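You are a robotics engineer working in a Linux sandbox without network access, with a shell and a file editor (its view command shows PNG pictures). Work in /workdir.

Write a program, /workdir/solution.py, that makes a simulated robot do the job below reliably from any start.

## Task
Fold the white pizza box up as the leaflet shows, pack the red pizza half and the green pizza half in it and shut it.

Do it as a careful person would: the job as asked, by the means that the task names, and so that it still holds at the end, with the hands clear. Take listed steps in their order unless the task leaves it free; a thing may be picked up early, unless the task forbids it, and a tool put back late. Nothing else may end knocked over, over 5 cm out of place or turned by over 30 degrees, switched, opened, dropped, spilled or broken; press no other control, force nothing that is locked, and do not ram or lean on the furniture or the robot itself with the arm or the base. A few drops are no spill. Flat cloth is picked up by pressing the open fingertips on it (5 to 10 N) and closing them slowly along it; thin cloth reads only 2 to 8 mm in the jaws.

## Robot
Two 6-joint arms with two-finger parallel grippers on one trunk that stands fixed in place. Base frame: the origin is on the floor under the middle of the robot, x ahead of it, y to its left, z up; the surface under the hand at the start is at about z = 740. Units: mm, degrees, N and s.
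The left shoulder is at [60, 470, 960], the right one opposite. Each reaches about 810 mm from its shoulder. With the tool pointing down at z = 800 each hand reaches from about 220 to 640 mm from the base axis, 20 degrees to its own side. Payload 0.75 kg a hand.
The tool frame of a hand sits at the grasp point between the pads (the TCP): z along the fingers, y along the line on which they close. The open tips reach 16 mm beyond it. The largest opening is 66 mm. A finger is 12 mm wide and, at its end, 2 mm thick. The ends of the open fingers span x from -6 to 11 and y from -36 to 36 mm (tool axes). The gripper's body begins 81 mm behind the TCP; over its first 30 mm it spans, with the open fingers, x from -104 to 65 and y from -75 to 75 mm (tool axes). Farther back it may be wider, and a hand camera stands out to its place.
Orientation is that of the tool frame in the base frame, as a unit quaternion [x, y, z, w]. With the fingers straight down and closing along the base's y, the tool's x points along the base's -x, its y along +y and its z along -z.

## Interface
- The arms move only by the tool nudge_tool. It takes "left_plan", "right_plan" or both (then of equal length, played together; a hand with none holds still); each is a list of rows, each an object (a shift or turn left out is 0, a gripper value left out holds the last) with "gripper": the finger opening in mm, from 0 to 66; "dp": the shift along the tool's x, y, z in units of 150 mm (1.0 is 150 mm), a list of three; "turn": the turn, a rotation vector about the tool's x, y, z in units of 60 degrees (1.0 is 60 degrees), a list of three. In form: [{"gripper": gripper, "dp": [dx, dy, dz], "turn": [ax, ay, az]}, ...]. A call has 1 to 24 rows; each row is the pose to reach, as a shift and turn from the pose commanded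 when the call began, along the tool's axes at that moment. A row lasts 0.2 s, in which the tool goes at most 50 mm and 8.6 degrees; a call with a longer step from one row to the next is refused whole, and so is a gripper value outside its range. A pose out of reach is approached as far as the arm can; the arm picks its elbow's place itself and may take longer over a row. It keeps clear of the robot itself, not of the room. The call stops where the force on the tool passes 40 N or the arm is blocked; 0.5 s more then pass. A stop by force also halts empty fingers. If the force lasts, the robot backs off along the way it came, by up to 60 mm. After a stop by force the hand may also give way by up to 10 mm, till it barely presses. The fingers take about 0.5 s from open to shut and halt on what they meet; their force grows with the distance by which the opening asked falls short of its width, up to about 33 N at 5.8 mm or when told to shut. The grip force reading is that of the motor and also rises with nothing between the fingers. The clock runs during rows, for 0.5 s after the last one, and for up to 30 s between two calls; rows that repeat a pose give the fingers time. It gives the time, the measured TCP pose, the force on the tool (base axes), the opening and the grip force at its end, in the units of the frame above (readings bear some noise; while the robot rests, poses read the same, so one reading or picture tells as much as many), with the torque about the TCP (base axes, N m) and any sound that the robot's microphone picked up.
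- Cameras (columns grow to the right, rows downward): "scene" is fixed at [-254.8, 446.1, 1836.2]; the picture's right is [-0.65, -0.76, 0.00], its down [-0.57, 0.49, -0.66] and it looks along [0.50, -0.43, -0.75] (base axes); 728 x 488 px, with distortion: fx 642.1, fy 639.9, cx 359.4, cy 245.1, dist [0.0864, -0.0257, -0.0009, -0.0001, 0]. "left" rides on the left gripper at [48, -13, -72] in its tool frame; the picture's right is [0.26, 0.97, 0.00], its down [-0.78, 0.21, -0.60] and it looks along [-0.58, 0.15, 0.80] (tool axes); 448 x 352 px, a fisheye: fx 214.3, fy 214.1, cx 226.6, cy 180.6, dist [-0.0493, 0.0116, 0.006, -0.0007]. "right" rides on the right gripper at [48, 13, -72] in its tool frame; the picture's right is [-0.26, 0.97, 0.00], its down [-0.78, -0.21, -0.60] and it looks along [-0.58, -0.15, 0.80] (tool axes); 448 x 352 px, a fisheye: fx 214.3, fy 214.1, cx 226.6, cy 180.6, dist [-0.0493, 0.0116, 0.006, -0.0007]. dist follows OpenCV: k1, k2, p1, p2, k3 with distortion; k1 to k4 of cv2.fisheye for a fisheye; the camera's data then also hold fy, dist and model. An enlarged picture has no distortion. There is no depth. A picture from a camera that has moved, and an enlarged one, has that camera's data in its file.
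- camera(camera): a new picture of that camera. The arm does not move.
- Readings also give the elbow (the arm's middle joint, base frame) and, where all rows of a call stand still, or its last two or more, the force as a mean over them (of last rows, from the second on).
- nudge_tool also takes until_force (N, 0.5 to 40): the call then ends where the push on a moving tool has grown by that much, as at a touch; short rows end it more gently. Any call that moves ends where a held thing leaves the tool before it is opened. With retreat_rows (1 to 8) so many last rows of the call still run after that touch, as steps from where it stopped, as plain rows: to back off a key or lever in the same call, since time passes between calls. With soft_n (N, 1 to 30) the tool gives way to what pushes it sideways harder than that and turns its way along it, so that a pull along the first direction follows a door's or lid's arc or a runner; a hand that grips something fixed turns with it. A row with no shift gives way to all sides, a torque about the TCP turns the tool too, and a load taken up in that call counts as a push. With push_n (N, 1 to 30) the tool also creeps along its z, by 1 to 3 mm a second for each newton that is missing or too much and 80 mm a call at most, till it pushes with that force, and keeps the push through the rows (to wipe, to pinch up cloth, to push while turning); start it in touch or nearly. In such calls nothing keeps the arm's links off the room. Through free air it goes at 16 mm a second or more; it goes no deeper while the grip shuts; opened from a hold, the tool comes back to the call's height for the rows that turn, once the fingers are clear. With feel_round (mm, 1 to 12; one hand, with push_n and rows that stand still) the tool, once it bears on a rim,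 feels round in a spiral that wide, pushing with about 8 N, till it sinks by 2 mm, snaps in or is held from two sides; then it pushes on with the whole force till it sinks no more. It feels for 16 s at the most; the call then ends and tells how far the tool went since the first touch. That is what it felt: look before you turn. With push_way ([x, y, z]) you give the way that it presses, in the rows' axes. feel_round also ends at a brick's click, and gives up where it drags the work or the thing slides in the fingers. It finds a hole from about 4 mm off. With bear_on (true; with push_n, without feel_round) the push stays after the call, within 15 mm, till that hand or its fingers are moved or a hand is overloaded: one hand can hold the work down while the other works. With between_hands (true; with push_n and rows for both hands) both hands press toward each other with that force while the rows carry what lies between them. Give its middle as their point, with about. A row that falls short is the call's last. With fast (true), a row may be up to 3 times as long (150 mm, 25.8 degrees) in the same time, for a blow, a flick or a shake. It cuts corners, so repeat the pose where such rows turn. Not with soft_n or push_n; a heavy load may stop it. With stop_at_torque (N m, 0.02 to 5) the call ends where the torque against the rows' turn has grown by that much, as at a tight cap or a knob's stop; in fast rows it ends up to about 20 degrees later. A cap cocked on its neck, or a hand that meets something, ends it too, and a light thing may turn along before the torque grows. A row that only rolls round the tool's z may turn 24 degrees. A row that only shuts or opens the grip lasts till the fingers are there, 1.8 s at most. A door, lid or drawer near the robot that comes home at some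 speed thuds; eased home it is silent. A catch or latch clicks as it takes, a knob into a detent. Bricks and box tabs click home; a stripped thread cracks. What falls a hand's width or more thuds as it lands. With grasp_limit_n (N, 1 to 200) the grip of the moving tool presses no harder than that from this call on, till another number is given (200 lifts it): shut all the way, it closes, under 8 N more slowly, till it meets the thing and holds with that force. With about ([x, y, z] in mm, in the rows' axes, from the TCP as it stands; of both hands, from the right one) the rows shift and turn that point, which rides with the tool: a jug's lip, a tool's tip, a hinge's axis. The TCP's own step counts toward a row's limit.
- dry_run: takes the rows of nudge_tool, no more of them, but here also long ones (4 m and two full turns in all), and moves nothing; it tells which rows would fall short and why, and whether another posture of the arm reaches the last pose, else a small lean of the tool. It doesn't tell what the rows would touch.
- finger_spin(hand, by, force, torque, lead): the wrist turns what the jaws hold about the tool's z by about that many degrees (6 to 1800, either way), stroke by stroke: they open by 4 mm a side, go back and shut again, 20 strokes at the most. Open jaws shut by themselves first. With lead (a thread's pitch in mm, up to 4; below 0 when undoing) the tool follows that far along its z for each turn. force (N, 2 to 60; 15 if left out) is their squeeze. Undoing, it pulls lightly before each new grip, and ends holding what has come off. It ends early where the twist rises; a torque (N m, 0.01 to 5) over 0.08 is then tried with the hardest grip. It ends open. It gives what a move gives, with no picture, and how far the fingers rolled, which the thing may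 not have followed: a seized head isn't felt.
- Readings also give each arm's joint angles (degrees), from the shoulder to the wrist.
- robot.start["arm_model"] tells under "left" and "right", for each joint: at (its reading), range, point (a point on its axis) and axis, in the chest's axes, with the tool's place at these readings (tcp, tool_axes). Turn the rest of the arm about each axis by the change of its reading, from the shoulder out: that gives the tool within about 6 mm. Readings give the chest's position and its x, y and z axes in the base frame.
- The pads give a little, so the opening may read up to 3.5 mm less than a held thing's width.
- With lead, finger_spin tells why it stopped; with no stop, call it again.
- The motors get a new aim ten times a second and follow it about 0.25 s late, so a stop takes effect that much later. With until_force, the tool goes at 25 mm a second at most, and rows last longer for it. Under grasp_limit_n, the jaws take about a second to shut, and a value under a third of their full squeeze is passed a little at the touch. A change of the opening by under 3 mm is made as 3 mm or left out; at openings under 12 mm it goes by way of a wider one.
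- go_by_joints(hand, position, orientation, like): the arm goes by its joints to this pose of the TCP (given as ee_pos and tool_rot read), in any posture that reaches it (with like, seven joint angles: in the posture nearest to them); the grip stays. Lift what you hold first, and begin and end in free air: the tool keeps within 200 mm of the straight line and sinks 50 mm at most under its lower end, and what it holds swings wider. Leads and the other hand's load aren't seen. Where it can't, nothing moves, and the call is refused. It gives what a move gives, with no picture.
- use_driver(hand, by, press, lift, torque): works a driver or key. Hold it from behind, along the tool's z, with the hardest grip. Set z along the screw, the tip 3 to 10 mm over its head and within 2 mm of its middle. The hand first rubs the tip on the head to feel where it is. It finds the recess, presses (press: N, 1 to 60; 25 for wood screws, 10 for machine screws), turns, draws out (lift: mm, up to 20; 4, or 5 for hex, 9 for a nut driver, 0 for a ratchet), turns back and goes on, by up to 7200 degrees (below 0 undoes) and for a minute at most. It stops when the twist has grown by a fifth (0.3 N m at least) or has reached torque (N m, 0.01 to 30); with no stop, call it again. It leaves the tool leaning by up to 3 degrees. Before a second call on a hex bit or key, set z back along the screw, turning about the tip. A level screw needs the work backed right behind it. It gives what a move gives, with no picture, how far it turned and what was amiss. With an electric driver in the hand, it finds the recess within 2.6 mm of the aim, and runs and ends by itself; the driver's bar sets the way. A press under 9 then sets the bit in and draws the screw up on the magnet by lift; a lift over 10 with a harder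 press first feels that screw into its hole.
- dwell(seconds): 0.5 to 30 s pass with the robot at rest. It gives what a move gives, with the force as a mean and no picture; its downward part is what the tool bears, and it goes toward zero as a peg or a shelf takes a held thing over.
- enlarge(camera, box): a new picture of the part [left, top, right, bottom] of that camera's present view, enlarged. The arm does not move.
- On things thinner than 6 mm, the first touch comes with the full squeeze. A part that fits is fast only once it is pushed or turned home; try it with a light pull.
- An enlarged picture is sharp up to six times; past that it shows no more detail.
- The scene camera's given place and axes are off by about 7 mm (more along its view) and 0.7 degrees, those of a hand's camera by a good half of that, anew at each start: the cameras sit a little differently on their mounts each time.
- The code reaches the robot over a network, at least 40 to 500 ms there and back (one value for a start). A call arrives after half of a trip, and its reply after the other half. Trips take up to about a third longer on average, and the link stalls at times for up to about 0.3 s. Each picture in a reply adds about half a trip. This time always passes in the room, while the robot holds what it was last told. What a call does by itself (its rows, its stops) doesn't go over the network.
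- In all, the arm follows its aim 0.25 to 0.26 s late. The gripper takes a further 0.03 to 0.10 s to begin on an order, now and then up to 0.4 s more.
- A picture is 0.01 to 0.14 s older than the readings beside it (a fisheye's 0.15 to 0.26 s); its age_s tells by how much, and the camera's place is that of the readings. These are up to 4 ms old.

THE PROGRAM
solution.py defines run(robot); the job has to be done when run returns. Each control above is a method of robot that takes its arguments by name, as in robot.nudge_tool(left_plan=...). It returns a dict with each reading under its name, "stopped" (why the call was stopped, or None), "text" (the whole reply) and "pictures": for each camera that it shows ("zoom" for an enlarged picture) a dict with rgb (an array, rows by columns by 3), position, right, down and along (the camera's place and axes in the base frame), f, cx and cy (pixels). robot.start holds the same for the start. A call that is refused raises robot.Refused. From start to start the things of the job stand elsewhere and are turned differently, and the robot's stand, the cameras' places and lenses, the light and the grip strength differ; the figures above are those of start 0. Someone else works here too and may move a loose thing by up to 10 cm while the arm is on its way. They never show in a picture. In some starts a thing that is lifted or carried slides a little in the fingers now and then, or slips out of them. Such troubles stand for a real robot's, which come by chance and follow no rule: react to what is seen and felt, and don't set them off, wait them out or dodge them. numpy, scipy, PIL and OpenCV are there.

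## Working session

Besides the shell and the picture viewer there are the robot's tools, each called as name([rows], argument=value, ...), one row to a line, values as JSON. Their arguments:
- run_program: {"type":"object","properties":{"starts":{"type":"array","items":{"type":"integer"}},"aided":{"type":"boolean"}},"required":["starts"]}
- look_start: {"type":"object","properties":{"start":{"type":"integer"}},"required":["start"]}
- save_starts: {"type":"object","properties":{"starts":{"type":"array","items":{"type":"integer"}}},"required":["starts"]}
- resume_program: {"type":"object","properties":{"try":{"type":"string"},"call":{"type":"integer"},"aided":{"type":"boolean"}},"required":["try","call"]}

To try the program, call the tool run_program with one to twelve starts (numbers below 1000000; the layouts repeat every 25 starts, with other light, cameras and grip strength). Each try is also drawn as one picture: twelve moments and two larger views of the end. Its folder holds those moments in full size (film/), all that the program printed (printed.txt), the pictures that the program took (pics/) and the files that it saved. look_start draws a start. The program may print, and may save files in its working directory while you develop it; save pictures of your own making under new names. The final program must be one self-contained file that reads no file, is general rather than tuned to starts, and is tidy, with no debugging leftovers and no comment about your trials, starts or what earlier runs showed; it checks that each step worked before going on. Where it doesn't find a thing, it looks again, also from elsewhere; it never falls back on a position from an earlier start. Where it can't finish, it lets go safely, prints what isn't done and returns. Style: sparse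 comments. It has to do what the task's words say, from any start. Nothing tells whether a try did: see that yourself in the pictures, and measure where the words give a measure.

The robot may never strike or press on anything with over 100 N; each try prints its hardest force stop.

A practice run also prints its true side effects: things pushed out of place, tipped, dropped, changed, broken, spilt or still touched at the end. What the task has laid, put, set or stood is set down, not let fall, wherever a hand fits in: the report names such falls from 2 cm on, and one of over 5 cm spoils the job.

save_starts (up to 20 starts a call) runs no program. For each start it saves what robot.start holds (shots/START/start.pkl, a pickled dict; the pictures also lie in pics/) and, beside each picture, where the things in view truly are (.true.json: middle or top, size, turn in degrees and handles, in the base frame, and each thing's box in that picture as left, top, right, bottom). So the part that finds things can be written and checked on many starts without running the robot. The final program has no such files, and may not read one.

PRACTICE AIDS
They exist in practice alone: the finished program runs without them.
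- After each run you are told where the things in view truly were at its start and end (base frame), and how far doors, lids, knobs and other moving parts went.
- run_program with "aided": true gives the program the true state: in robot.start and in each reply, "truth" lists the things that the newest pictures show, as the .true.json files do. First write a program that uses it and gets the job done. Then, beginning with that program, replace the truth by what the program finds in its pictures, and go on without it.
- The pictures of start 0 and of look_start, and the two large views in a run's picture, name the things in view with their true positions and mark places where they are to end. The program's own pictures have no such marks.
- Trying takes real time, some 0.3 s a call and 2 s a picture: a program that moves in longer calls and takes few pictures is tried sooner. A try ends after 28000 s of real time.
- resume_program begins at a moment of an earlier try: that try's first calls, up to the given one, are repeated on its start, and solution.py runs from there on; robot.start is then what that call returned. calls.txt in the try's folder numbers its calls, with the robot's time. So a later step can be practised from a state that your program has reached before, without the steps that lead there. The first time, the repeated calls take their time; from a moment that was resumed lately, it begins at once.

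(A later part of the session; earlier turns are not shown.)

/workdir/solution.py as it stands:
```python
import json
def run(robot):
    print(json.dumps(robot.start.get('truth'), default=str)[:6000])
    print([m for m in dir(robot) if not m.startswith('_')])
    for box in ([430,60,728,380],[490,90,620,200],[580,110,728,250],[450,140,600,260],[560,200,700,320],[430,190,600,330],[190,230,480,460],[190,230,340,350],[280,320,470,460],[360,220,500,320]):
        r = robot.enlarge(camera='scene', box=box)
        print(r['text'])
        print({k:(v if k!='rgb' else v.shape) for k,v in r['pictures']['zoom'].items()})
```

View /workdir/tmp/a.png

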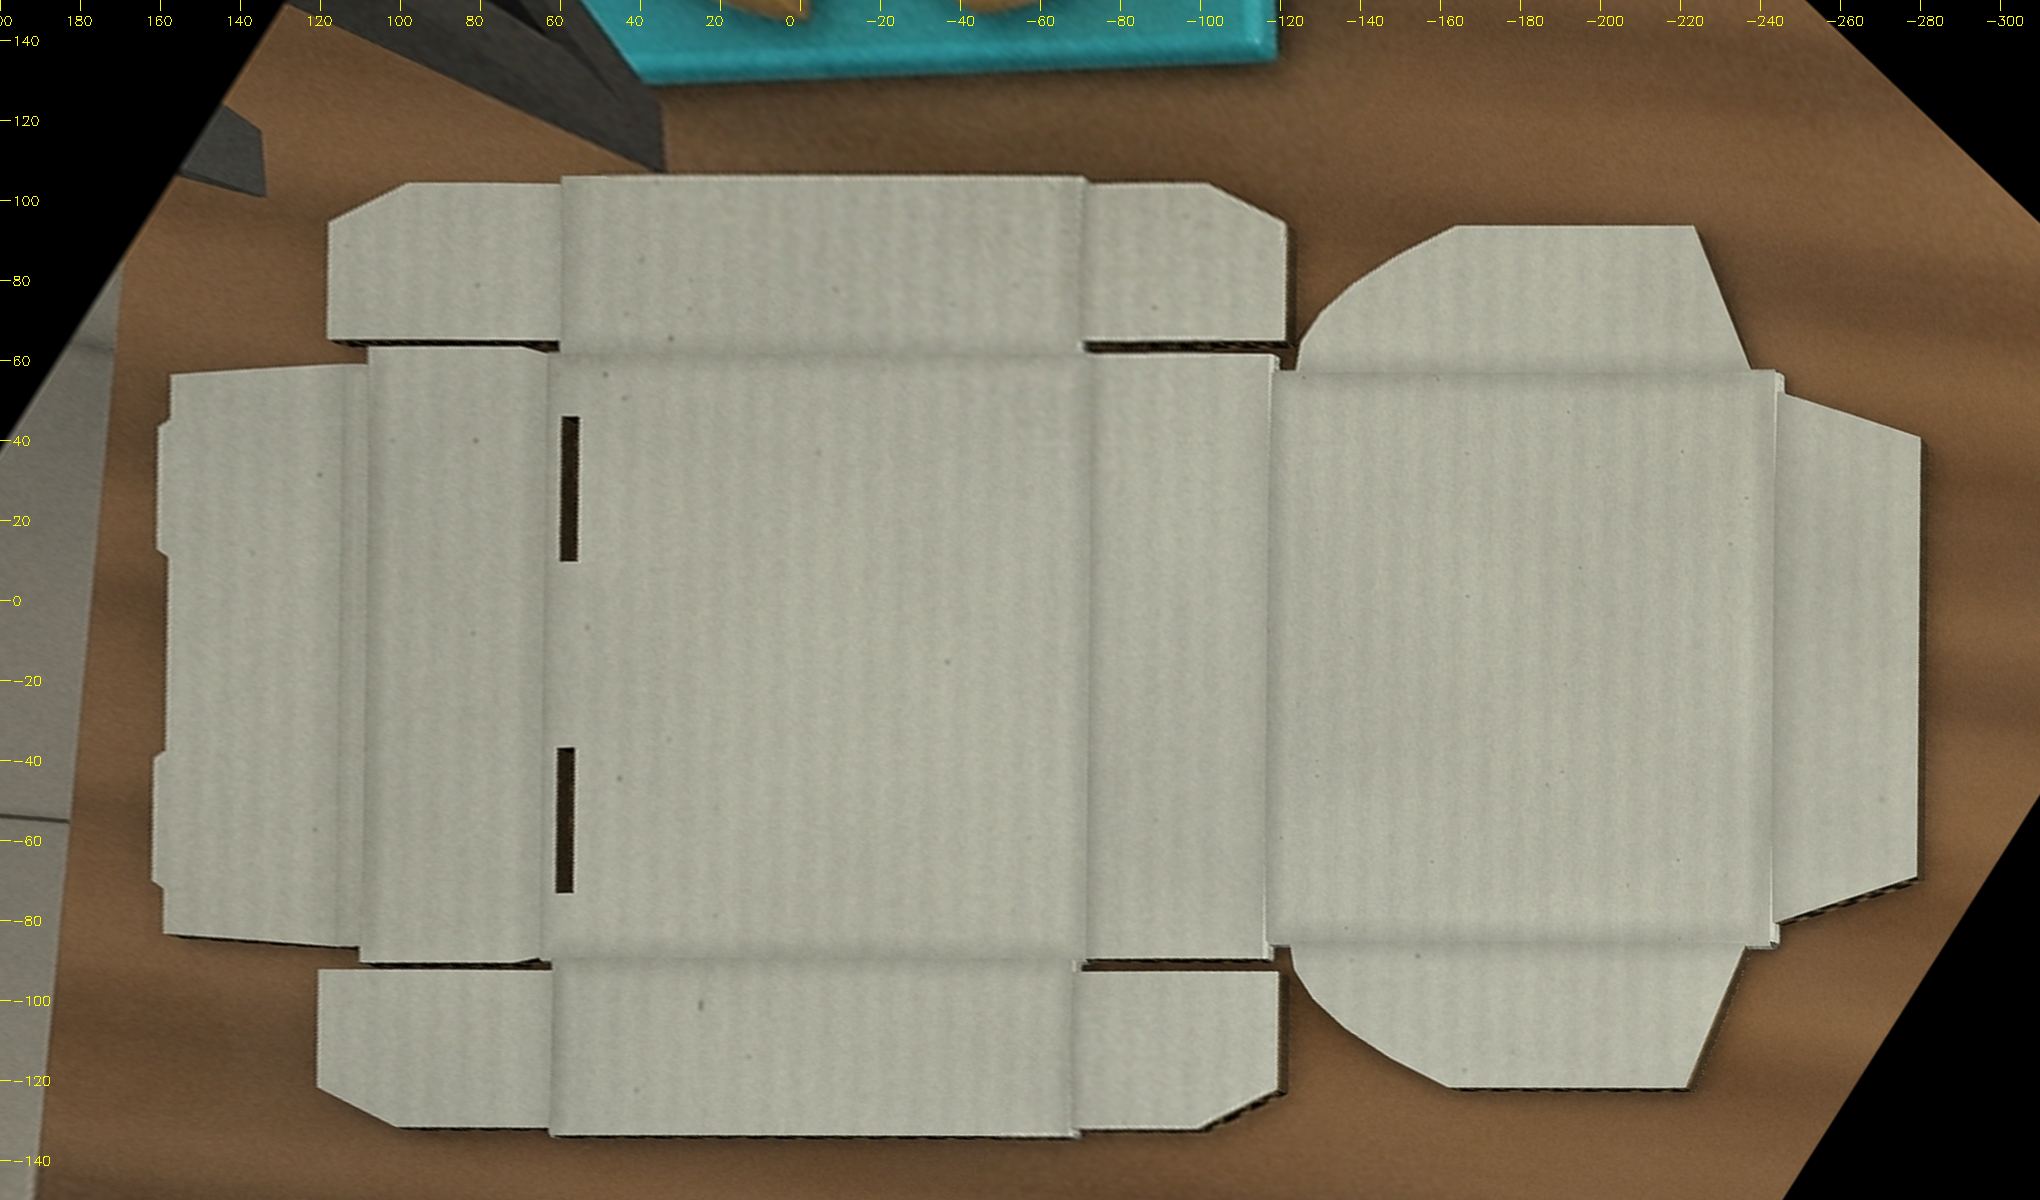

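```bash
cd /workdir; mkdir -p dev; cat > dev/base0.py <<'EOF'
import json, pickle, time
import numpy as np, cv2
from scipy.spatial.transform import Rotation as Rot
np.set_printoptions(precision=1, suppress=True, linewidth=200)
HANDS=('left','right')
def unit(v):
    v=np.asarray(v,float); return v/np.linalg.norm(v)
def pose(p,R):
    T=np.eye(4); T[:3,:3]=R; T[:3,3]=p; return T
def axes(z,y):
    z=unit(z); y=unit(np.asarray(y,float)-z*np.dot(y,z)); return np.column_stack([np.cross(y,z),y,z])
def inv(T):
    return pose(-T[:3,:3].T@T[:3,3],T[:3,:3].T)
def rotvec(R): return Rot.from_matrix(R).as_rotvec()
def rot(v): return Rot.from_rotvec(v).as_matrix()
def blend(A,B,t):
    return pose(A[:3,3]+(B[:3,3]-A[:3,3])*t, A[:3,:3]@rot(rotvec(A[:3,:3].T@B[:3,:3])*t))
def proj(cam,P):
    R=np.array([cam['right'],cam['down'],cam['along']]); q=(P-np.array(cam['position']))@R.T
    x=q[...,0]/q[...,2]; y=q[...,1]/q[...,2]
    m=cam.get('model')
    if m=='radial':
        k1,k2,p1,p2,k3=cam['dist']; r2=x*x+y*y; s=1+k1*r2+k2*r2*r2+k3*r2**3
        x,y=x*s+2*p1*x*y+p2*(r2+2*x*x), y*s+p1*(r2+2*y*y)+2*p2*x*y
    elif m=='fisheye':
        r=np.hypot(q[...,0],q[...,1]); t=np.arctan2(r,q[...,2]); k=cam['dist']
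        td=t*(1+k[0]*t**2+k[1]*t**4+k[2]*t**6+k[3]*t**8)
        x=q[...,0]/r*td; y=q[...,1]/r*td
    return np.stack([cam['f']*x+cam['cx'],cam.get('fy',cam['f'])*y+cam['cy']],-1)
class Bot:
    def __init__(s,robot):
        s.robot=robot; s.r=dict(robot.start); s.scene=robot.start['pictures'].get('scene')
        s.cmd={h:s.read(h) for h in HANDS}; s.log=[]
    def read(s,h): return pose(s.r[h+'_ee_pos'],Rot.from_quat(s.r[h+'_tool_rot']).as_matrix())
    def call(s,name,**kw):
        r=getattr(s.robot,name)(**kw); s.r.update(r); return r
    def move(s,left=None,right=None,grip={},step=40,turn=7.5,hold=0,**kw):
        paths={h:(t if isinstance(t,list) else [t]) for h,t in (('left',left),('right',right)) if t is not None}
        rows={h:[] for h in paths}; last={h:s.cmd[h] for h in paths}
        for k in range(max(len(p) for p in paths.values())):
            nxt={h:p[min(k,len(p)-1)] for h,p in paths.items()}
            n=1
            for h in paths:
                D=inv(last[h])@nxt[h]
                n=max(n,int(np.ceil(np.linalg.norm(D[:3,3])/step)),int(np.ceil(np.degrees(np.linalg.norm(rotvec(D[:3,:3])))/turn)))
            for h in paths: rows[h]+=[blend(last[h],nxt[h],(i+1)/n) for i in range(n)]
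            last=nxt
        for h in rows: rows[h]+=[rows[h][-1]]*hold
        N=len(next(iter(rows.values())))
        for a in range(0,N,24):
            plans={}
            for h in rows:
                I=inv(s.cmd[h]); pl=[]
                for T in rows[h][a:a+24]:
                    D=I@T; row={'dp':(D[:3,3]/150).tolist(),'turn':(np.degrees(rotvec(D[:3,:3]))/60).tolist()}
                    if h in grip: row['gripper']=float(grip[h])
                    pl.append(row)
                plans[h+'_plan']=pl
            r=s.call('nudge_tool',**plans,**kw)
            for h in rows: s.cmd[h]=rows[h][a:a+24][-1]
            if r['stopped']:
                print('STOP',r['stopped'])
                for h in rows: s.cmd[h]=s.read(h)
                break
        return r
    def zoom_at(s,P,mm):
        uv=proj(s.scene,np.array(P,float)); d=np.linalg.norm(np.array(P)-s.scene['position']); w=mm/d*s.scene['f']/2
        return s.call('enlarge',camera='scene',box=[int(max(0,uv[0]-w*1.5)),int(max(0,uv[1]-w)),int(min(728,uv[0]+w*1.5)),int(min(488,uv[1]+w))])
EOF
cat > dev/e1.py <<'EOF'
def run(robot):
    b=Bot(robot)
    r=b.move(left=pose([330,330,1000],axes([0,0,-1],[0,1,0])))
    print(r['text']); print(list(r.keys()), list(r['pictures']))
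    P=np.array([400,-130,860.]); v=unit(P-b.scene['position']); print(v)
    z=unit(np.array([0,0,-1.])-v*(-v[2])); print(z)
    z=unit([0.0,0.0,-1]); 
    side=unit(np.cross(v,[0,0,1]))
    zz=np.cross(side,v); zz=zz if zz[2]<0 else -zz
    print(zz)
    for y in (-side,v):
        for g in (66,0):
            T=pose(P,axes(zz,y))
            r=b.move(right=T,grip={'right':g},hold=3)
            print(inv(T)@b.read('right'), b.r['right_joint angles'], b.r['right_force'],b.r['right_width'])
            b.zoom_at(P-zz*40,170); b.zoom_at(P-zz*90,300)
            b.call('camera',camera='right')
    print(r['text'])
EOF
cat dev/base0.py dev/e1.py > solution.py
```

```text
(no output)
```

run_program(starts=[9])

```text
start 9: the program ran to its end; ended at 16 s after 17 calls; force stops 0; side effects: none; picture: runs/004_start9/film.png
truly, at the start (base frame, mm): white pizza box middle [383.0, 38.0, 741.0], turned 174.0 degrees; red pizza half middle [574.0, 71.0, 756.0], turned 92.0 degrees; white pizza box inside top [383.0, 36.0, 743.0], turned 174.0 degrees; green pizza half middle [576.0, -19.0, 756.0], turned -88.0 degrees; white pizza box lid middle [364.0, -139.0, 741.0], turned to 0.0 degrees (shut 90.0, open 0.0); white pizza box lid flap middle [355.0, -221.0, 741.0], turned to 0.0 degrees (shut 90.0, open 0.0); white pizza box left lid wing middle [452.0, -152.0, 741.0], turned to 0.0 degrees (shut 90.0, open 0.0); white pizza box right front ear middle [295.0, 142.0, 741.0], turned to -0.0 degrees (shut 90.0, open 0.0); white pizza box right lid wing middle [275.0, -132.0, 741.0], turned to 0.0 degrees (shut 90.0, open 0.0); white pizza box back wall middle [373.0, -53.0, 741.0], turned to -0.0 degrees (shut 90.0, open 0.0); white pizza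 box front wall middle [393.0, 129.0, 741.0], turned to -0.0 degrees (shut 90.0, open 0.0); white pizza box wall top middle [396.0, 155.0, 741.0], turned to -0.0 degrees (shut 90.0, open 0.0); white pizza box right side middle [284.0, 49.0, 741.0], turned to -0.0 degrees (shut 90.0, open 0.0); white pizza box inner wall middle [399.0, 180.0, 741.0], turned to 0.0 degrees (shut 90.0, open 0.0); white pizza box left back ear middle [471.0, -63.0, 741.0], turned to 0.0 degrees (shut 90.0, open 0.0); white pizza box right back ear middle [275.0, -42.0, 741.0], turned to 0.0 degrees (shut 90.0, open 0.0)
truly, at the end (base frame, mm): white pizza box middle [383.0, 38.0, 741.0], turned 174.0 degrees; red pizza half middle [574.0, 71.0, 756.0], turned 92.0 degrees; white pizza box inside top [383.0, 36.0, 743.0], turned 174.0 degrees; green pizza half middle [576.0, -19.0, 756.0], turned -88.0 degrees; white pizza box lid middle [364.0, -139.0, 741.0], turned to 0.0 degrees (shut 90.0, open 0.0); white pizza box left lid wing middle [452.0, -152.0, 741.0], turned to 0.0 degrees (shut 90.0, open 0.0); white pizza box back wall middle [373.0, -53.0, 741.0], turned to -0.0 degrees (shut 90.0, open 0.0); white pizza box left back ear middle [471.0, -63.0, 741.0], turned to 0.0 degrees (shut 90.0, open 0.0); white pizza box lid flap middle [355.0, -221.0, 741.0], turned to 0.0 degrees (shut 90.0, open 0.0); white pizza box right lid wing middle [275.0, -132.0, 741.0], turned to 0.0 degrees (shut 90.0, open 0.0); white pizza box right back ear middle [275.0, -42.0, 741.0], turned to 0.0 degrees (shut 90.0, open 0.0); white pizza box left side middle [482.0, 27.0, 741.0], turned to -0.0 degrees (shut 90.0, open 0.0); white pizza box right side middle [284.0, 49.0, 741.0], turned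 to -0.0 degrees (shut 90.0, open 0.0); toy serving board middle [575.0, 26.0, 744.0], turned -88.0 degrees; white pizza box front wall middle [393.0, 129.0, 741.0], turned to -0.0 degrees (shut 90.0, open 0.0); white pizza box left front ear middle [492.0, 121.0, 741.0], turned to -0.0 degrees (shut 90.0, open 0.0)
truly, parts that move: white pizza box lid turns from 90 (shut) to 0 (open) degrees: 0 at the start, 0 to 0 on the way, 0 at the end; white pizza box lid flap turns from 90 (shut) to 0 (open) degrees: 0 at the start, 0 to 0 on the way, 0 at the end; white pizza box left lid wing turns from 90 (shut) to 0 (open) degrees: 0 at the start, 0 to 0 on the way, 0 at the end; white pizza box right front ear turns from 90 (shut) to 0 (open) degrees: -0 at the start, -0 to -0 on the way, -0 at the end; white pizza box right lid wing turns from 90 (shut) to 0 (open) degrees: 0 at the start, 0 to 0 on the way, 0 at the end; white pizza box back wall turns from 90 (shut) to 0 (open) degrees: -0 at the start, -0 to -0 on the way, -0 at the end; white pizza box front wall turns from 90 (shut) to 0 (open) degrees: -0 at the start, -0 to -0 on the way, -0 at the end; white pizza box wall top turns from 90 (shut) to 0 (open) degrees: -0 at the start, -0 to -0 on the way, -0 at the end
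0.05, 0.08]
left_width: 66.1
left_finger_force: 0.0
left_joint angles: [27.0, -9.0, 0.0, 111.5, 0.5, 77.4, 26.9]
left_elbow: [70.9, 465.0, 1265.9]
right_ee_pos: [380.4, -168.7, 971.8]
right_tool_rot: [-0.003, 1.0, -0.009, -0.01]
right_force: [-3.6, -2.8, -1.3]
right_torque: [0.05, -0.1, 0.04]
right_width: 66.1
right_finger_force: 0.0
right_joint angles: [43.2, 18.2, 0.0, 82.3, 0.1, 81.1, 42.9]
right_elbow: [169.8, -366.8, 1226.1]
left joints allow a turn about the tool's z of: [200.0, -140.0]
chest position: [-0.0, 0.0, 959.9]
chest axes: [[1.0, 0.0, 0.0], [0.0, 1.0, 0.0], [0.0, 0.0, 1.0]]
['stopped', 'text', 'clock', 'left_ee_pos', 'left_tool_rot', 'left_force', 'left_torque', 'left_width', 'left_finger_force', 'left_joint angles', 'left_elbow', 'right_ee_pos', 'right_tool_rot', 'right_force', 'right_torque', 'right_width', 'right_finger_force', 'right_joint angles', 'right_elbow', "left joints allow a turn about the tool's z of", 'chest position', 'chest axes', 'pictures'] []
[ 0.2  0.8 -0.6]
[-0.2 -0.6 -0.8]
[-0.2 -0.6 -0.8]
[[ 1.  -0.  -0.   2.4]
 [ 0.   1.  -0.  -2.5]
 [ 0.   0.   1.  -1.9]
 [ 0.   0.   0.   1. ]] [50.3, 59.7, 0.0, 37.1, -15.1, 116.2, -25.7] [-12.0, -14.8, 0.0] 66.1
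[[ 1.  -0.   0.   2.1]
 [ 0.   1.   0.  -2.4]
 [-0.  -0.   1.  -1.6]
 [ 0.   0.   0.   1. ]] [50.3, 60.3, 0.0, 36.3, -15.2, 116.9, -25.9] [-11.3, -13.2, 0.5] 0.0
[[ 1.   0.   0.  -2.4]
 [-0.   1.   0.   1.2]
 [-0.  -0.   1.  -0.4]
 [ 0.   0.   0.   1. ]] [50.3, 60.6, 0.0, 36.0, -15.0, 116.4, 63.8] [-1.1, -2.9, 0.0] 65.8
[[ 1.  -0.   0.  -2.7]
 [ 0.   1.   0.   1.2]
 [-0.  -0.   1.  -0.4]
 [ 0.   0.   0.   1. ]] [50.3, 60.6, 0.0, 36.0, -15.0, 116.4, 64.0] [6.3, 7.1, 1.3] 0.0
clock: 14.9
left_ee_pos: [330.5, 329.7, 1000.8]
left_tool_rot: [0.0, 1.0, -0.005, -0.002]
left_force: [4.8, -3.0, 1.8]
left_mean force: [4.82, -3.36, 0.96]
left_torque: [0.03, -0.1, 0.02]
left_width: 66.1
left_finger_force: 0.1
left_joint angles: [27.0, -9.1, 0.0, 111.6, 0.7, 77.4, 26.9]
left_elbow: [70.0, 464.9, 1266.0]
right_ee_pos: [402.9, -129.6, 859.6]
right_tool_rot: [0.136, 0.941, -0.306, -0.044]
right_force: [6.3, 7.1, 1.3]
right_mean force: [4.21, 4.52, 1.06]
right_torque: [-0.02, 0.18, 0.05]
right_width: 0.0
right_finger_force: 22.5
right_joint angles: [50.3, 60.6, 0.0, 36.0, -15.0, 116.4, 64.0]
right_elbow: [245.0, -246.0, 1056.0]
right joints allow a turn about the tool's z of: [110.0, -240.0]
chest position: [-0.0, 0.0, 959.9]
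chest axes: [[1.0, 0.0, 0.0], [0.0, 1.0, 0.0], [0.0, 0.0, 1.0]]
```

```bash
cd /workdir; cat > tmp/mont.py <<'EOF'
import sys,glob
from PIL import Image, ImageDraw
out=sys.argv[1]; cols=int(sys.argv[2]); w=int(sys.argv[3]); fs=[]
for a in sys.argv[4:]: fs+=sorted(glob.glob(a))
ims=[Image.open(f).convert('RGB') for f in fs]
ims=[i.resize((w,int(i.height*w/i.width)),Image.LANCZOS) for i in ims]
h=max(i.height for i in ims); W=Image.new('RGB',(w*cols,h*((len(ims)+cols-1)//cols)))
for j,i in enumerate(ims):
    ImageDraw.Draw(i).text((3,3),fs[j].split('/')[-1][:-4],fill=(255,255,0)); W.paste(i,(w*(j%cols),h*(j//cols)))
W.save(out)
EOF
python3 - <<'EOF'
import cv2,glob,json,numpy as np,sys
sys.path.insert(0,'/workdir/tmp')
fs=sorted(glob.glob('/workdir/runs/004_start9/pics/*zoom.png'))
ims=[]
for f in fs:
    im=cv2.imread(f); im=(255*(im/255.)**0.6).astype(np.uint8); ims.append(cv2.resize(im,(728,485)))
    print(f[-12:],json.load(open(f[:-3]+'json'))['f'])
cv2.imwrite('/workdir/tmp/a.png',np.vstack([np.hstack(ims[k*2:k*2+2]) for k in range(4)]))
EOF
python3 tmp/mont.py tmp/b.png 2 600 'runs/004_start9/pics/*right.png'
```

```text
004_zoom.png 2144.0
005_zoom.png 1233.1
008_zoom.png 2144.0
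009_zoom.png 1233.1
013_zoom.png 2144.0
014_zoom.png 1233.1
017_zoom.png 2144.0
018_zoom.png 1233.1
```

View /workdir/tmp/a.png

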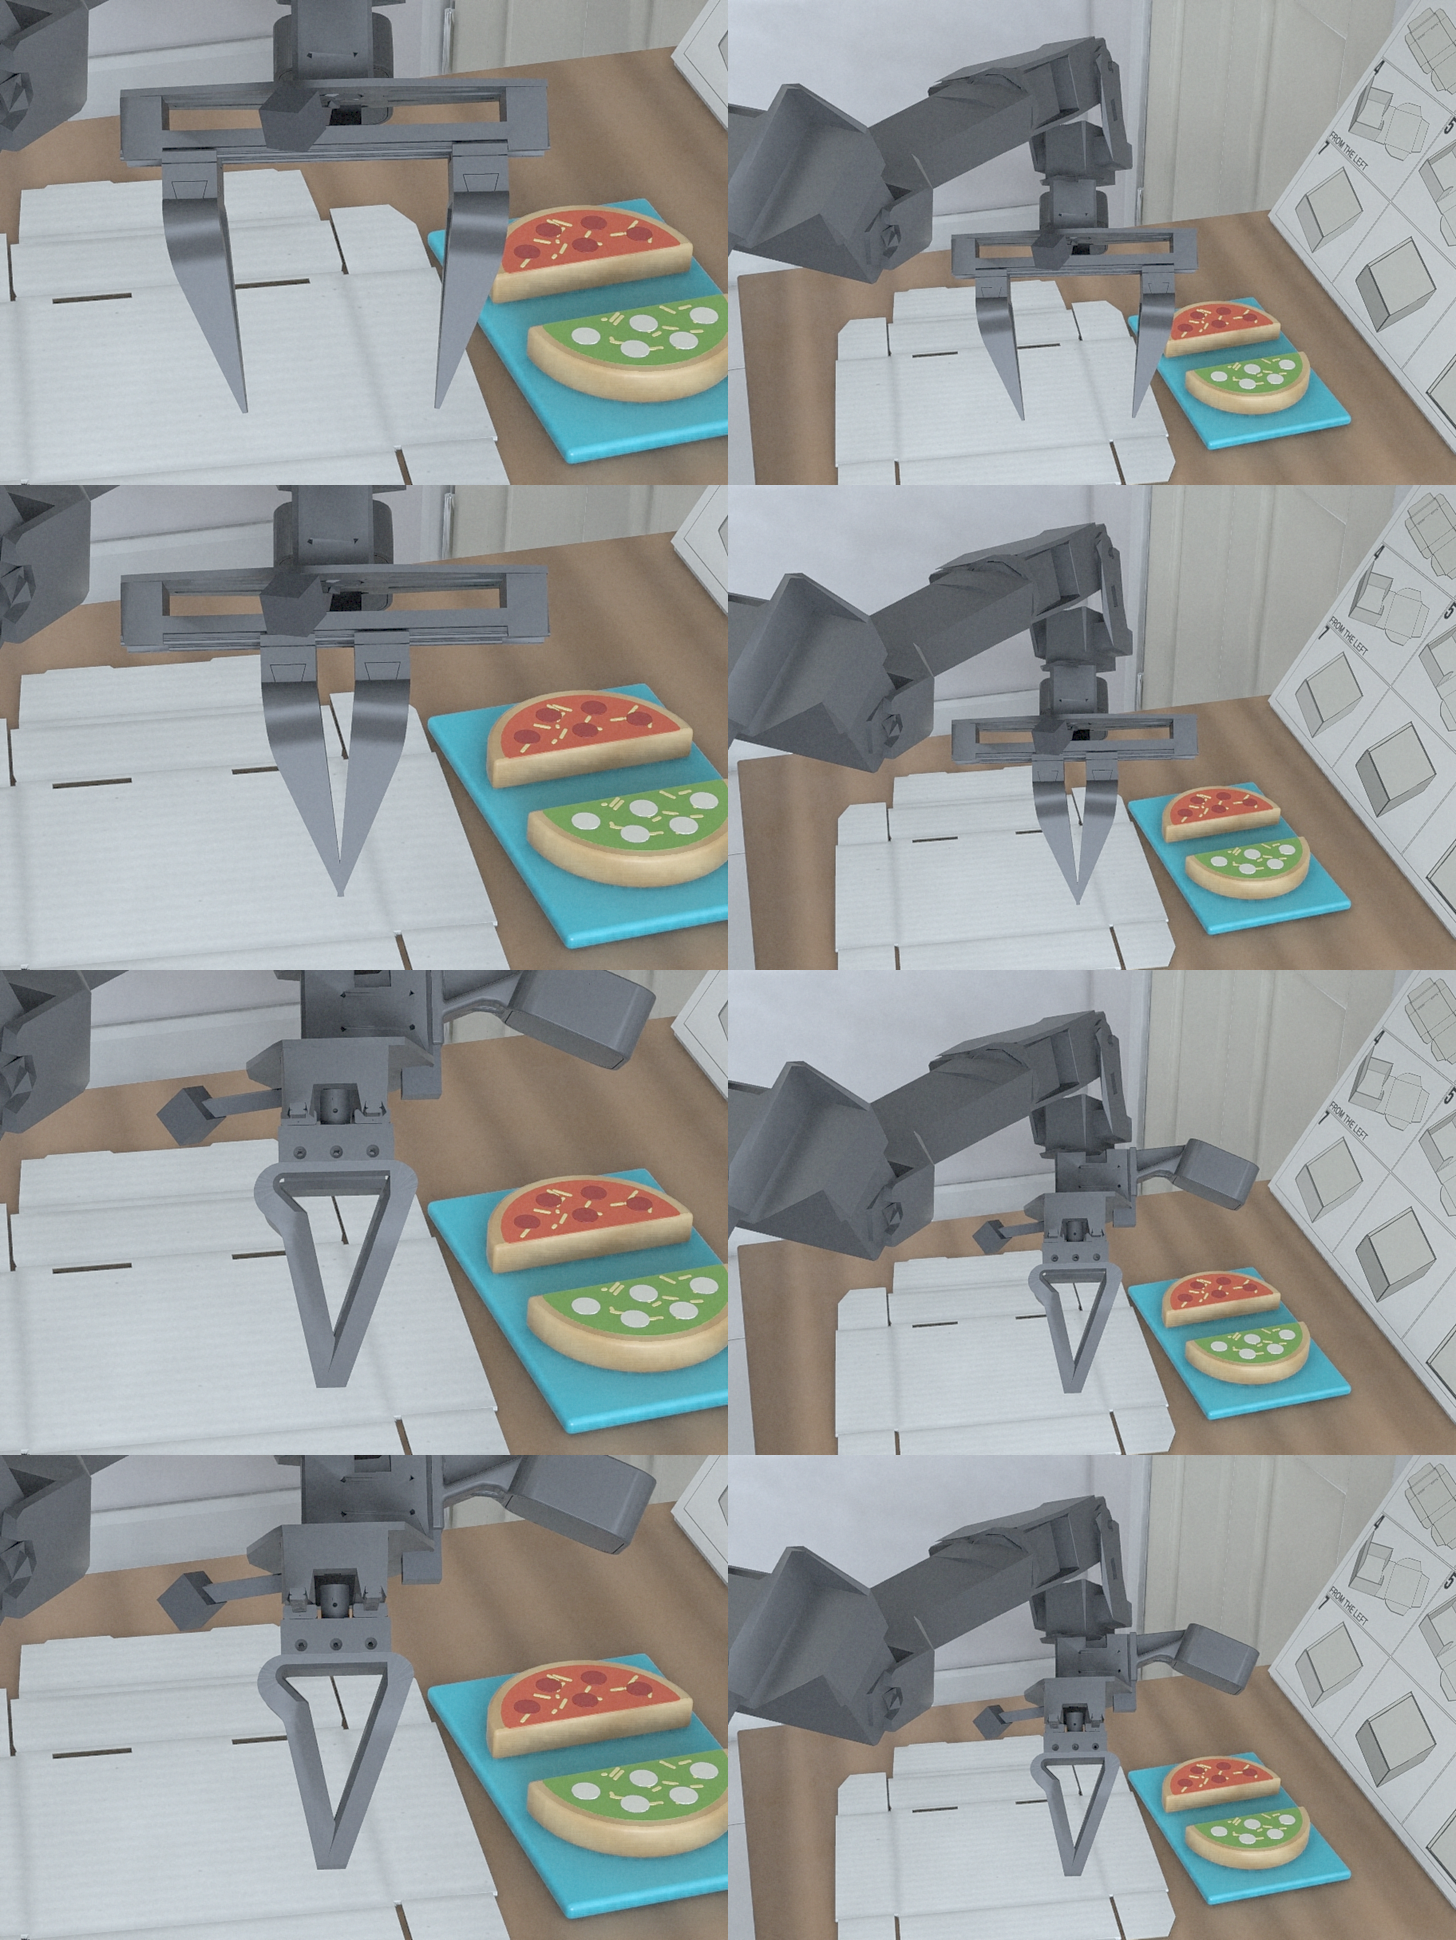

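View /workdir/tmp/b.png

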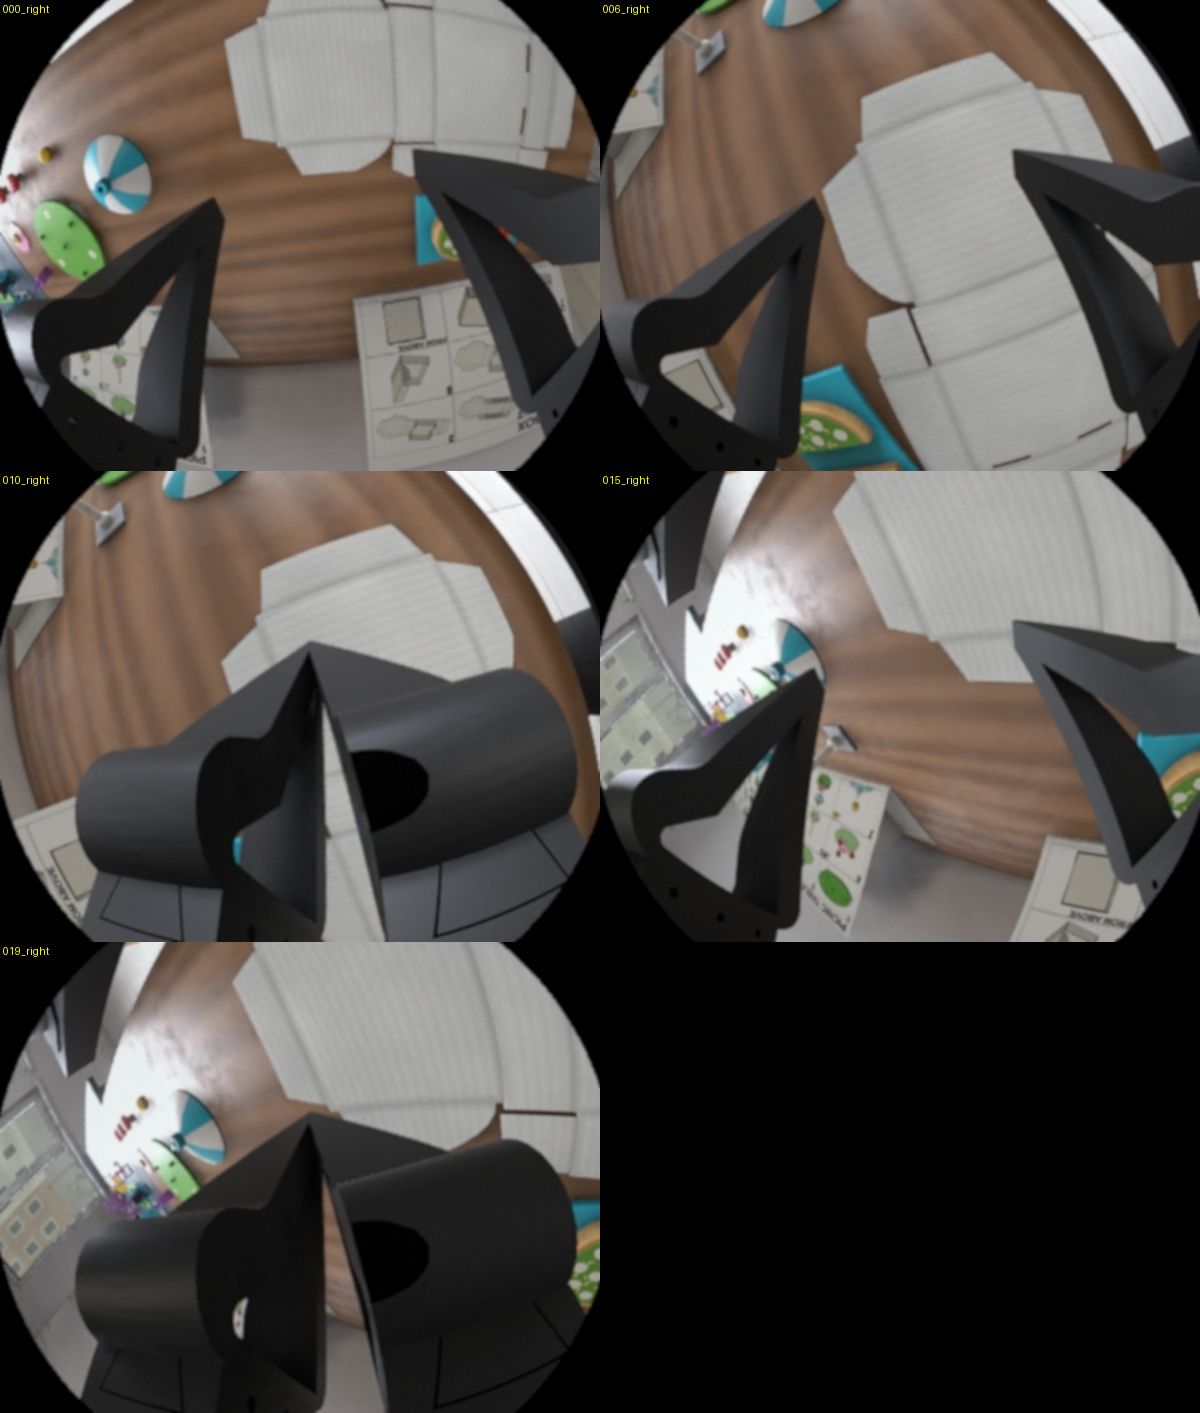

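```bash
cd /workdir
cat > dev/e2.py <<'EOF'
def run(robot):
    b=Bot(robot)
    t=[x for x in robot.start['truth'] if x['name']=='white pizza box'][0]
    B=pose([*t['centre'][:2],740],rot([0,0,np.radians(t['yaw']-180)]))
    rng=np.random.default_rng(1); log=[]
    park={'left':pose([300,400,1000],axes([0,0,-1],[0,1,0])),'right':pose([300,-400,1000],axes([0,0,-1],[0,1,0]))}
    b.move(left=park['left'],right=park['right'])
    b.call('camera',camera='scene')
    for h,sg in (('left',1),('right',-1)):
        n=0
        while n<22:
            z=unit([rng.uniform(-.5,.8),-sg*rng.uniform(0,1.3),-1])
            a=np.radians(rng.uniform(-20,120))*-sg
            R=axes(z,[-np.sin(a),np.cos(a),0])
            look=R@np.array([-.3,0,.95]); aim=B[:3,:3]@[rng.uniform(-40,40),rng.uniform(-40,40)+(20 if sg>0 else -110),0]+B[:3,3]
            c=aim-look/-look[2]*rng.uniform(120,230)
            p=c-R@[48,0,-72]
            if p[2]<790 or np.linalg.norm(p-200*z-[60,470*sg,960])>585 or (p-200*z)[0]<200 or look[2]>-.5: continue
            if min((p+R@q)[2] for q in ([-104,0,-100],[0,75,-75],[0,-75,-75],[0,36,16],[0,-36,16],[65,0,-72]))<775: continue
            n+=1
            T=pose(p,R); mid=blend(b.cmd[h],T,.5); mid[2,3]+=25
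            r=b.move(**{h:[mid,T]},hold=2)
            r=b.call('camera',camera=h)
            log.append(dict(hand=h,cmd=T,read={k:v for k,v in b.r.items() if k.startswith(h)},pic=r['pictures'][h],chest=(b.r['chest position'],b.r['chest axes'])))
        b.move(**{h:park[h]})
    pickle.dump(dict(log=log,truth=robot.start['truth'],model=robot.start['arm_model'],start=robot.start),open('cal.pkl','wb'))
EOF
cat dev/base0.py dev/e2.py > solution.py
```

```text
(no output)
```

run_program(starts=[17,11], aided=true)

```text
start 17: the program ran to its end; ended at 126 s after 92 calls; force stops 0; side effects: none; picture: runs/005_start17/film.png
truly, at the start (base frame, mm): white pizza box middle [319.0, -1.0, 741.0], turned -173.0 degrees; red pizza half middle [545.0, 131.0, 756.0], turned 94.0 degrees; white pizza box inside top [319.0, -3.0, 743.0], turned -173.0 degrees; green pizza half middle [551.0, 41.0, 756.0], turned -86.0 degrees; white pizza box inner wall middle [300.0, 141.0, 741.0], turned to 0.0 degrees (shut 90.0, open 0.0); white pizza box left front ear middle [405.0, 105.0, 741.0], turned to -0.0 degrees (shut 90.0, open 0.0); white pizza box wall top middle [303.0, 116.0, 741.0], turned to -0.0 degrees (shut 90.0, open 0.0); white pizza box front wall middle [307.0, 90.0, 741.0], turned to -0.0 degrees (shut 90.0, open 0.0); white pizza box lid middle [341.0, -178.0, 741.0], turned to -0.0 degrees (shut 90.0, open 0.0); white pizza box back wall middle [330.0, -92.0, 741.0], turned to -0.0 degrees (shut 90.0, open 0.0); white pizza box right lid wing middle [254.0, -192.0, 741.0], turned to 0.0 degrees (shut 90.0, open 0.0); white pizza box right back ear middle [232.0, -104.0, 741.0], turned to 0.0 degrees (shut 90.0, open 0.0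); white pizza box left lid wing middle [430.0, -169.0, 741.0], turned to 0.0 degrees (shut 90.0, open 0.0); white pizza box lid flap middle [352.0, -259.0, 741.0], turned to 0.0 degrees (shut 90.0, open 0.0); white pizza box left back ear middle [428.0, -79.0, 741.0], turned to 0.0 degrees (shut 90.0, open 0.0); white pizza box left side middle [417.0, 12.0, 741.0], turned to -0.0 degrees (shut 90.0, open 0.0)
truly, at the end (base frame, mm): white pizza box middle [313.0, -3.0, 742.0], turned -172.0 degrees; red pizza half middle [545.0, 131.0, 756.0], turned 94.0 degrees; white pizza box inside top [313.0, -5.0, 743.0], turned -172.0 degrees; green pizza half middle [551.0, 41.0, 756.0], turned -86.0 degrees; parasol canopy middle [348.0, -385.0, 760.0], turned -90.0 degrees; parasol pole middle [493.0, -410.0, 806.0], turned -90.0 degrees; white pizza box lid flap middle [350.0, -260.0, 741.0], turned to 0.0 degrees (shut 90.0, open 0.0); peg strip middle [493.0, -410.0, 748.0], turned 90.0 degrees; white pizza box inner wall middle [292.0, 139.0, 742.0], turned to -0.0 degrees (shut 90.0, open 0.0); white pizza box wall top middle [296.0, 113.0, 742.0], turned to -0.0 degrees (shut 90.0, open 0.0); white pizza box right lid wing middle [251.0, -195.0, 742.0], turned to -0.0 degrees (shut 90.0, open 0.0); white pizza box lid middle [339.0, -179.0, 742.0], turned to -0.0 degrees (shut 90.0, open 0.0); white pizza box right front ear middle [201.0, 76.0, 742.0], turned to 0.0 degrees (shut 90.0, open 0.0); white pizza box front wall middle [299.0, 88.0, 742.0], turned to 0.0 degrees (shut 90.0, open 0.0); white pizza box left lid wing middle [427.0, -169.0, 742.0], turned to 0.0 degrees (shut 90.0, open 0.0); white pizza box left front ear middle [397.0, 105.0, 742.0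], turned to 0.0 degrees (shut 90.0, open 0.0)
truly, parts that move: white pizza box inner wall turns from 90 (shut) to 0 (open) degrees: 0 at the start, 0 to 0 on the way, -0 at the end; white pizza box left front ear turns from 90 (shut) to 0 (open) degrees: -0 at the start, -0 to -0 on the way, 0 at the end; white pizza box wall top turns from 90 (shut) to 0 (open) degrees: -0 at the start, -0 to -0 on the way, -0 at the end; white pizza box front wall turns from 90 (shut) to 0 (open) degrees: -0 at the start, -0 to -0 on the way, 0 at the end; white pizza box lid turns from 90 (shut) to 0 (open) degrees: -0 at the start, -0 to -0 on the way, -0 at the end; white pizza box back wall turns from 90 (shut) to 0 (open) degrees: -0 at the start, -0 to -0 on the way, -0 at the end; white pizza box right lid wing turns from 90 (shut) to 0 (open) degrees: 0 at the start, 0 to 0 on the way, -0 at the end; white pizza box right back ear turns from 90 (shut) to 0 (open) degrees: 0 at the start, 0 to 0 on the way, 0 at the end

start 11: the program ran to its end; ended at 117 s after 92 calls; force stops 0; side effects: none; picture: runs/005_start11/film.png
truly, at the start (base frame, mm): white pizza box middle [363.0, 42.0, 741.0], turned 168.0 degrees; red pizza half middle [560.0, 48.0, 756.0], turned 89.0 degrees; white pizza box inside top [363.0, 40.0, 743.0], turned 168.0 degrees; green pizza half middle [558.0, -42.0, 756.0], turned -91.0 degrees; white pizza box left lid wing middle [412.0, -154.0, 741.0], turned to 0.0 degrees (shut 90.0, open 0.0); white pizza box left back ear middle [441.0, -68.0, 741.0], turned to 0.0 degrees (shut 90.0, open 0.0); white pizza box lid middle [326.0, -132.0, 741.0], turned to -0.0 degrees (shut 90.0, open 0.0); white pizza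 box back wall middle [344.0, -48.0, 741.0], turned to -0.0 degrees (shut 90.0, open 0.0); white pizza box lid flap middle [309.0, -212.0, 741.0], turned to 0.0 degrees (shut 90.0, open 0.0); white pizza box left side middle [460.0, 21.0, 741.0], turned to -0.0 degrees (shut 90.0, open 0.0); white pizza box right lid wing middle [238.0, -116.0, 741.0], turned to 0.0 degrees (shut 90.0, open 0.0); white pizza box right back ear middle [247.0, -26.0, 741.0], turned to 0.0 degrees (shut 90.0, open 0.0); white pizza box right front ear middle [286.0, 155.0, 741.0], turned to -0.0 degrees (shut 90.0, open 0.0); toy serving board middle [559.0, 3.0, 744.0], turned -91.0 degrees; white pizza box front wall middle [383.0, 132.0, 741.0], turned to -0.0 degrees (shut 90.0, open 0.0); white pizza box wall top middle [388.0, 157.0, 741.0], turned to -0.0 degrees (shut 90.0, open 0.0)
truly, at the end (base frame, mm): white pizza box middle [363.0, 42.0, 741.0], turned 168.0 degrees; red pizza half middle [560.0, 48.0, 756.0], turned 89.0 degrees; white pizza box inside top [363.0, 40.0, 743.0], turned 168.0 degrees; green pizza half middle [558.0, -42.0, 756.0], turned -91.0 degrees; parasol canopy middle [348.0, -435.0, 760.0], turned -90.0 degrees; parasol pole middle [493.0, -460.0, 806.0], turned -90.0 degrees; white pizza box lid flap middle [309.0, -212.0, 741.0], turned to 0.0 degrees (shut 90.0, open 0.0); peg strip middle [493.0, -460.0, 748.0], turned 90.0 degrees; white pizza box inner wall middle [393.0, 182.0, 741.0], turned to 0.0 degrees (shut 90.0, open 0.0); white pizza box right front ear middle [286.0, 155.0, 741.0], turned to -0.0 degrees (shut 90.0, open 0.0); white pizza box wall top middle [388.0, 157.0, 741.0], turned to -0.0 degrees (shut 90.0, open 0.0);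 white pizza box left lid wing middle [412.0, -154.0, 741.0], turned to 0.0 degrees (shut 90.0, open 0.0); white pizza box lid middle [326.0, -132.0, 741.0], turned to -0.0 degrees (shut 90.0, open 0.0); white pizza box front wall middle [383.0, 132.0, 741.0], turned to -0.0 degrees (shut 90.0, open 0.0); white pizza box right lid wing middle [238.0, -116.0, 741.0], turned to 0.0 degrees (shut 90.0, open 0.0); white pizza box left front ear middle [480.0, 113.0, 741.0], turned to -0.0 degrees (shut 90.0, open 0.0)
truly, parts that move: white pizza box left lid wing turns from 90 (shut) to 0 (open) degrees: 0 at the start, 0 to 0 on the way, 0 at the end; white pizza box left back ear turns from 90 (shut) to 0 (open) degrees: 0 at the start, 0 to 0 on the way, 0 at the end; white pizza box lid turns from 90 (shut) to 0 (open) degrees: -0 at the start, -0 to -0 on the way, -0 at the end; white pizza box back wall turns from 90 (shut) to 0 (open) degrees: -0 at the start, -0 to -0 on the way, -0 at the end; white pizza box lid flap turns from 90 (shut) to 0 (open) degrees: 0 at the start, 0 to 0 on the way, 0 at the end; white pizza box left side turns from 90 (shut) to 0 (open) degrees: -0 at the start, -0 to -0 on the way, -0 at the end; white pizza box right lid wing turns from 90 (shut) to 0 (open) degrees: 0 at the start, 0 to 0 on the way, 0 at the end; white pizza box right back ear turns from 90 (shut) to 0 (open) degrees: 0 at the start, 0 to 0 on the way, 0 at the end
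```

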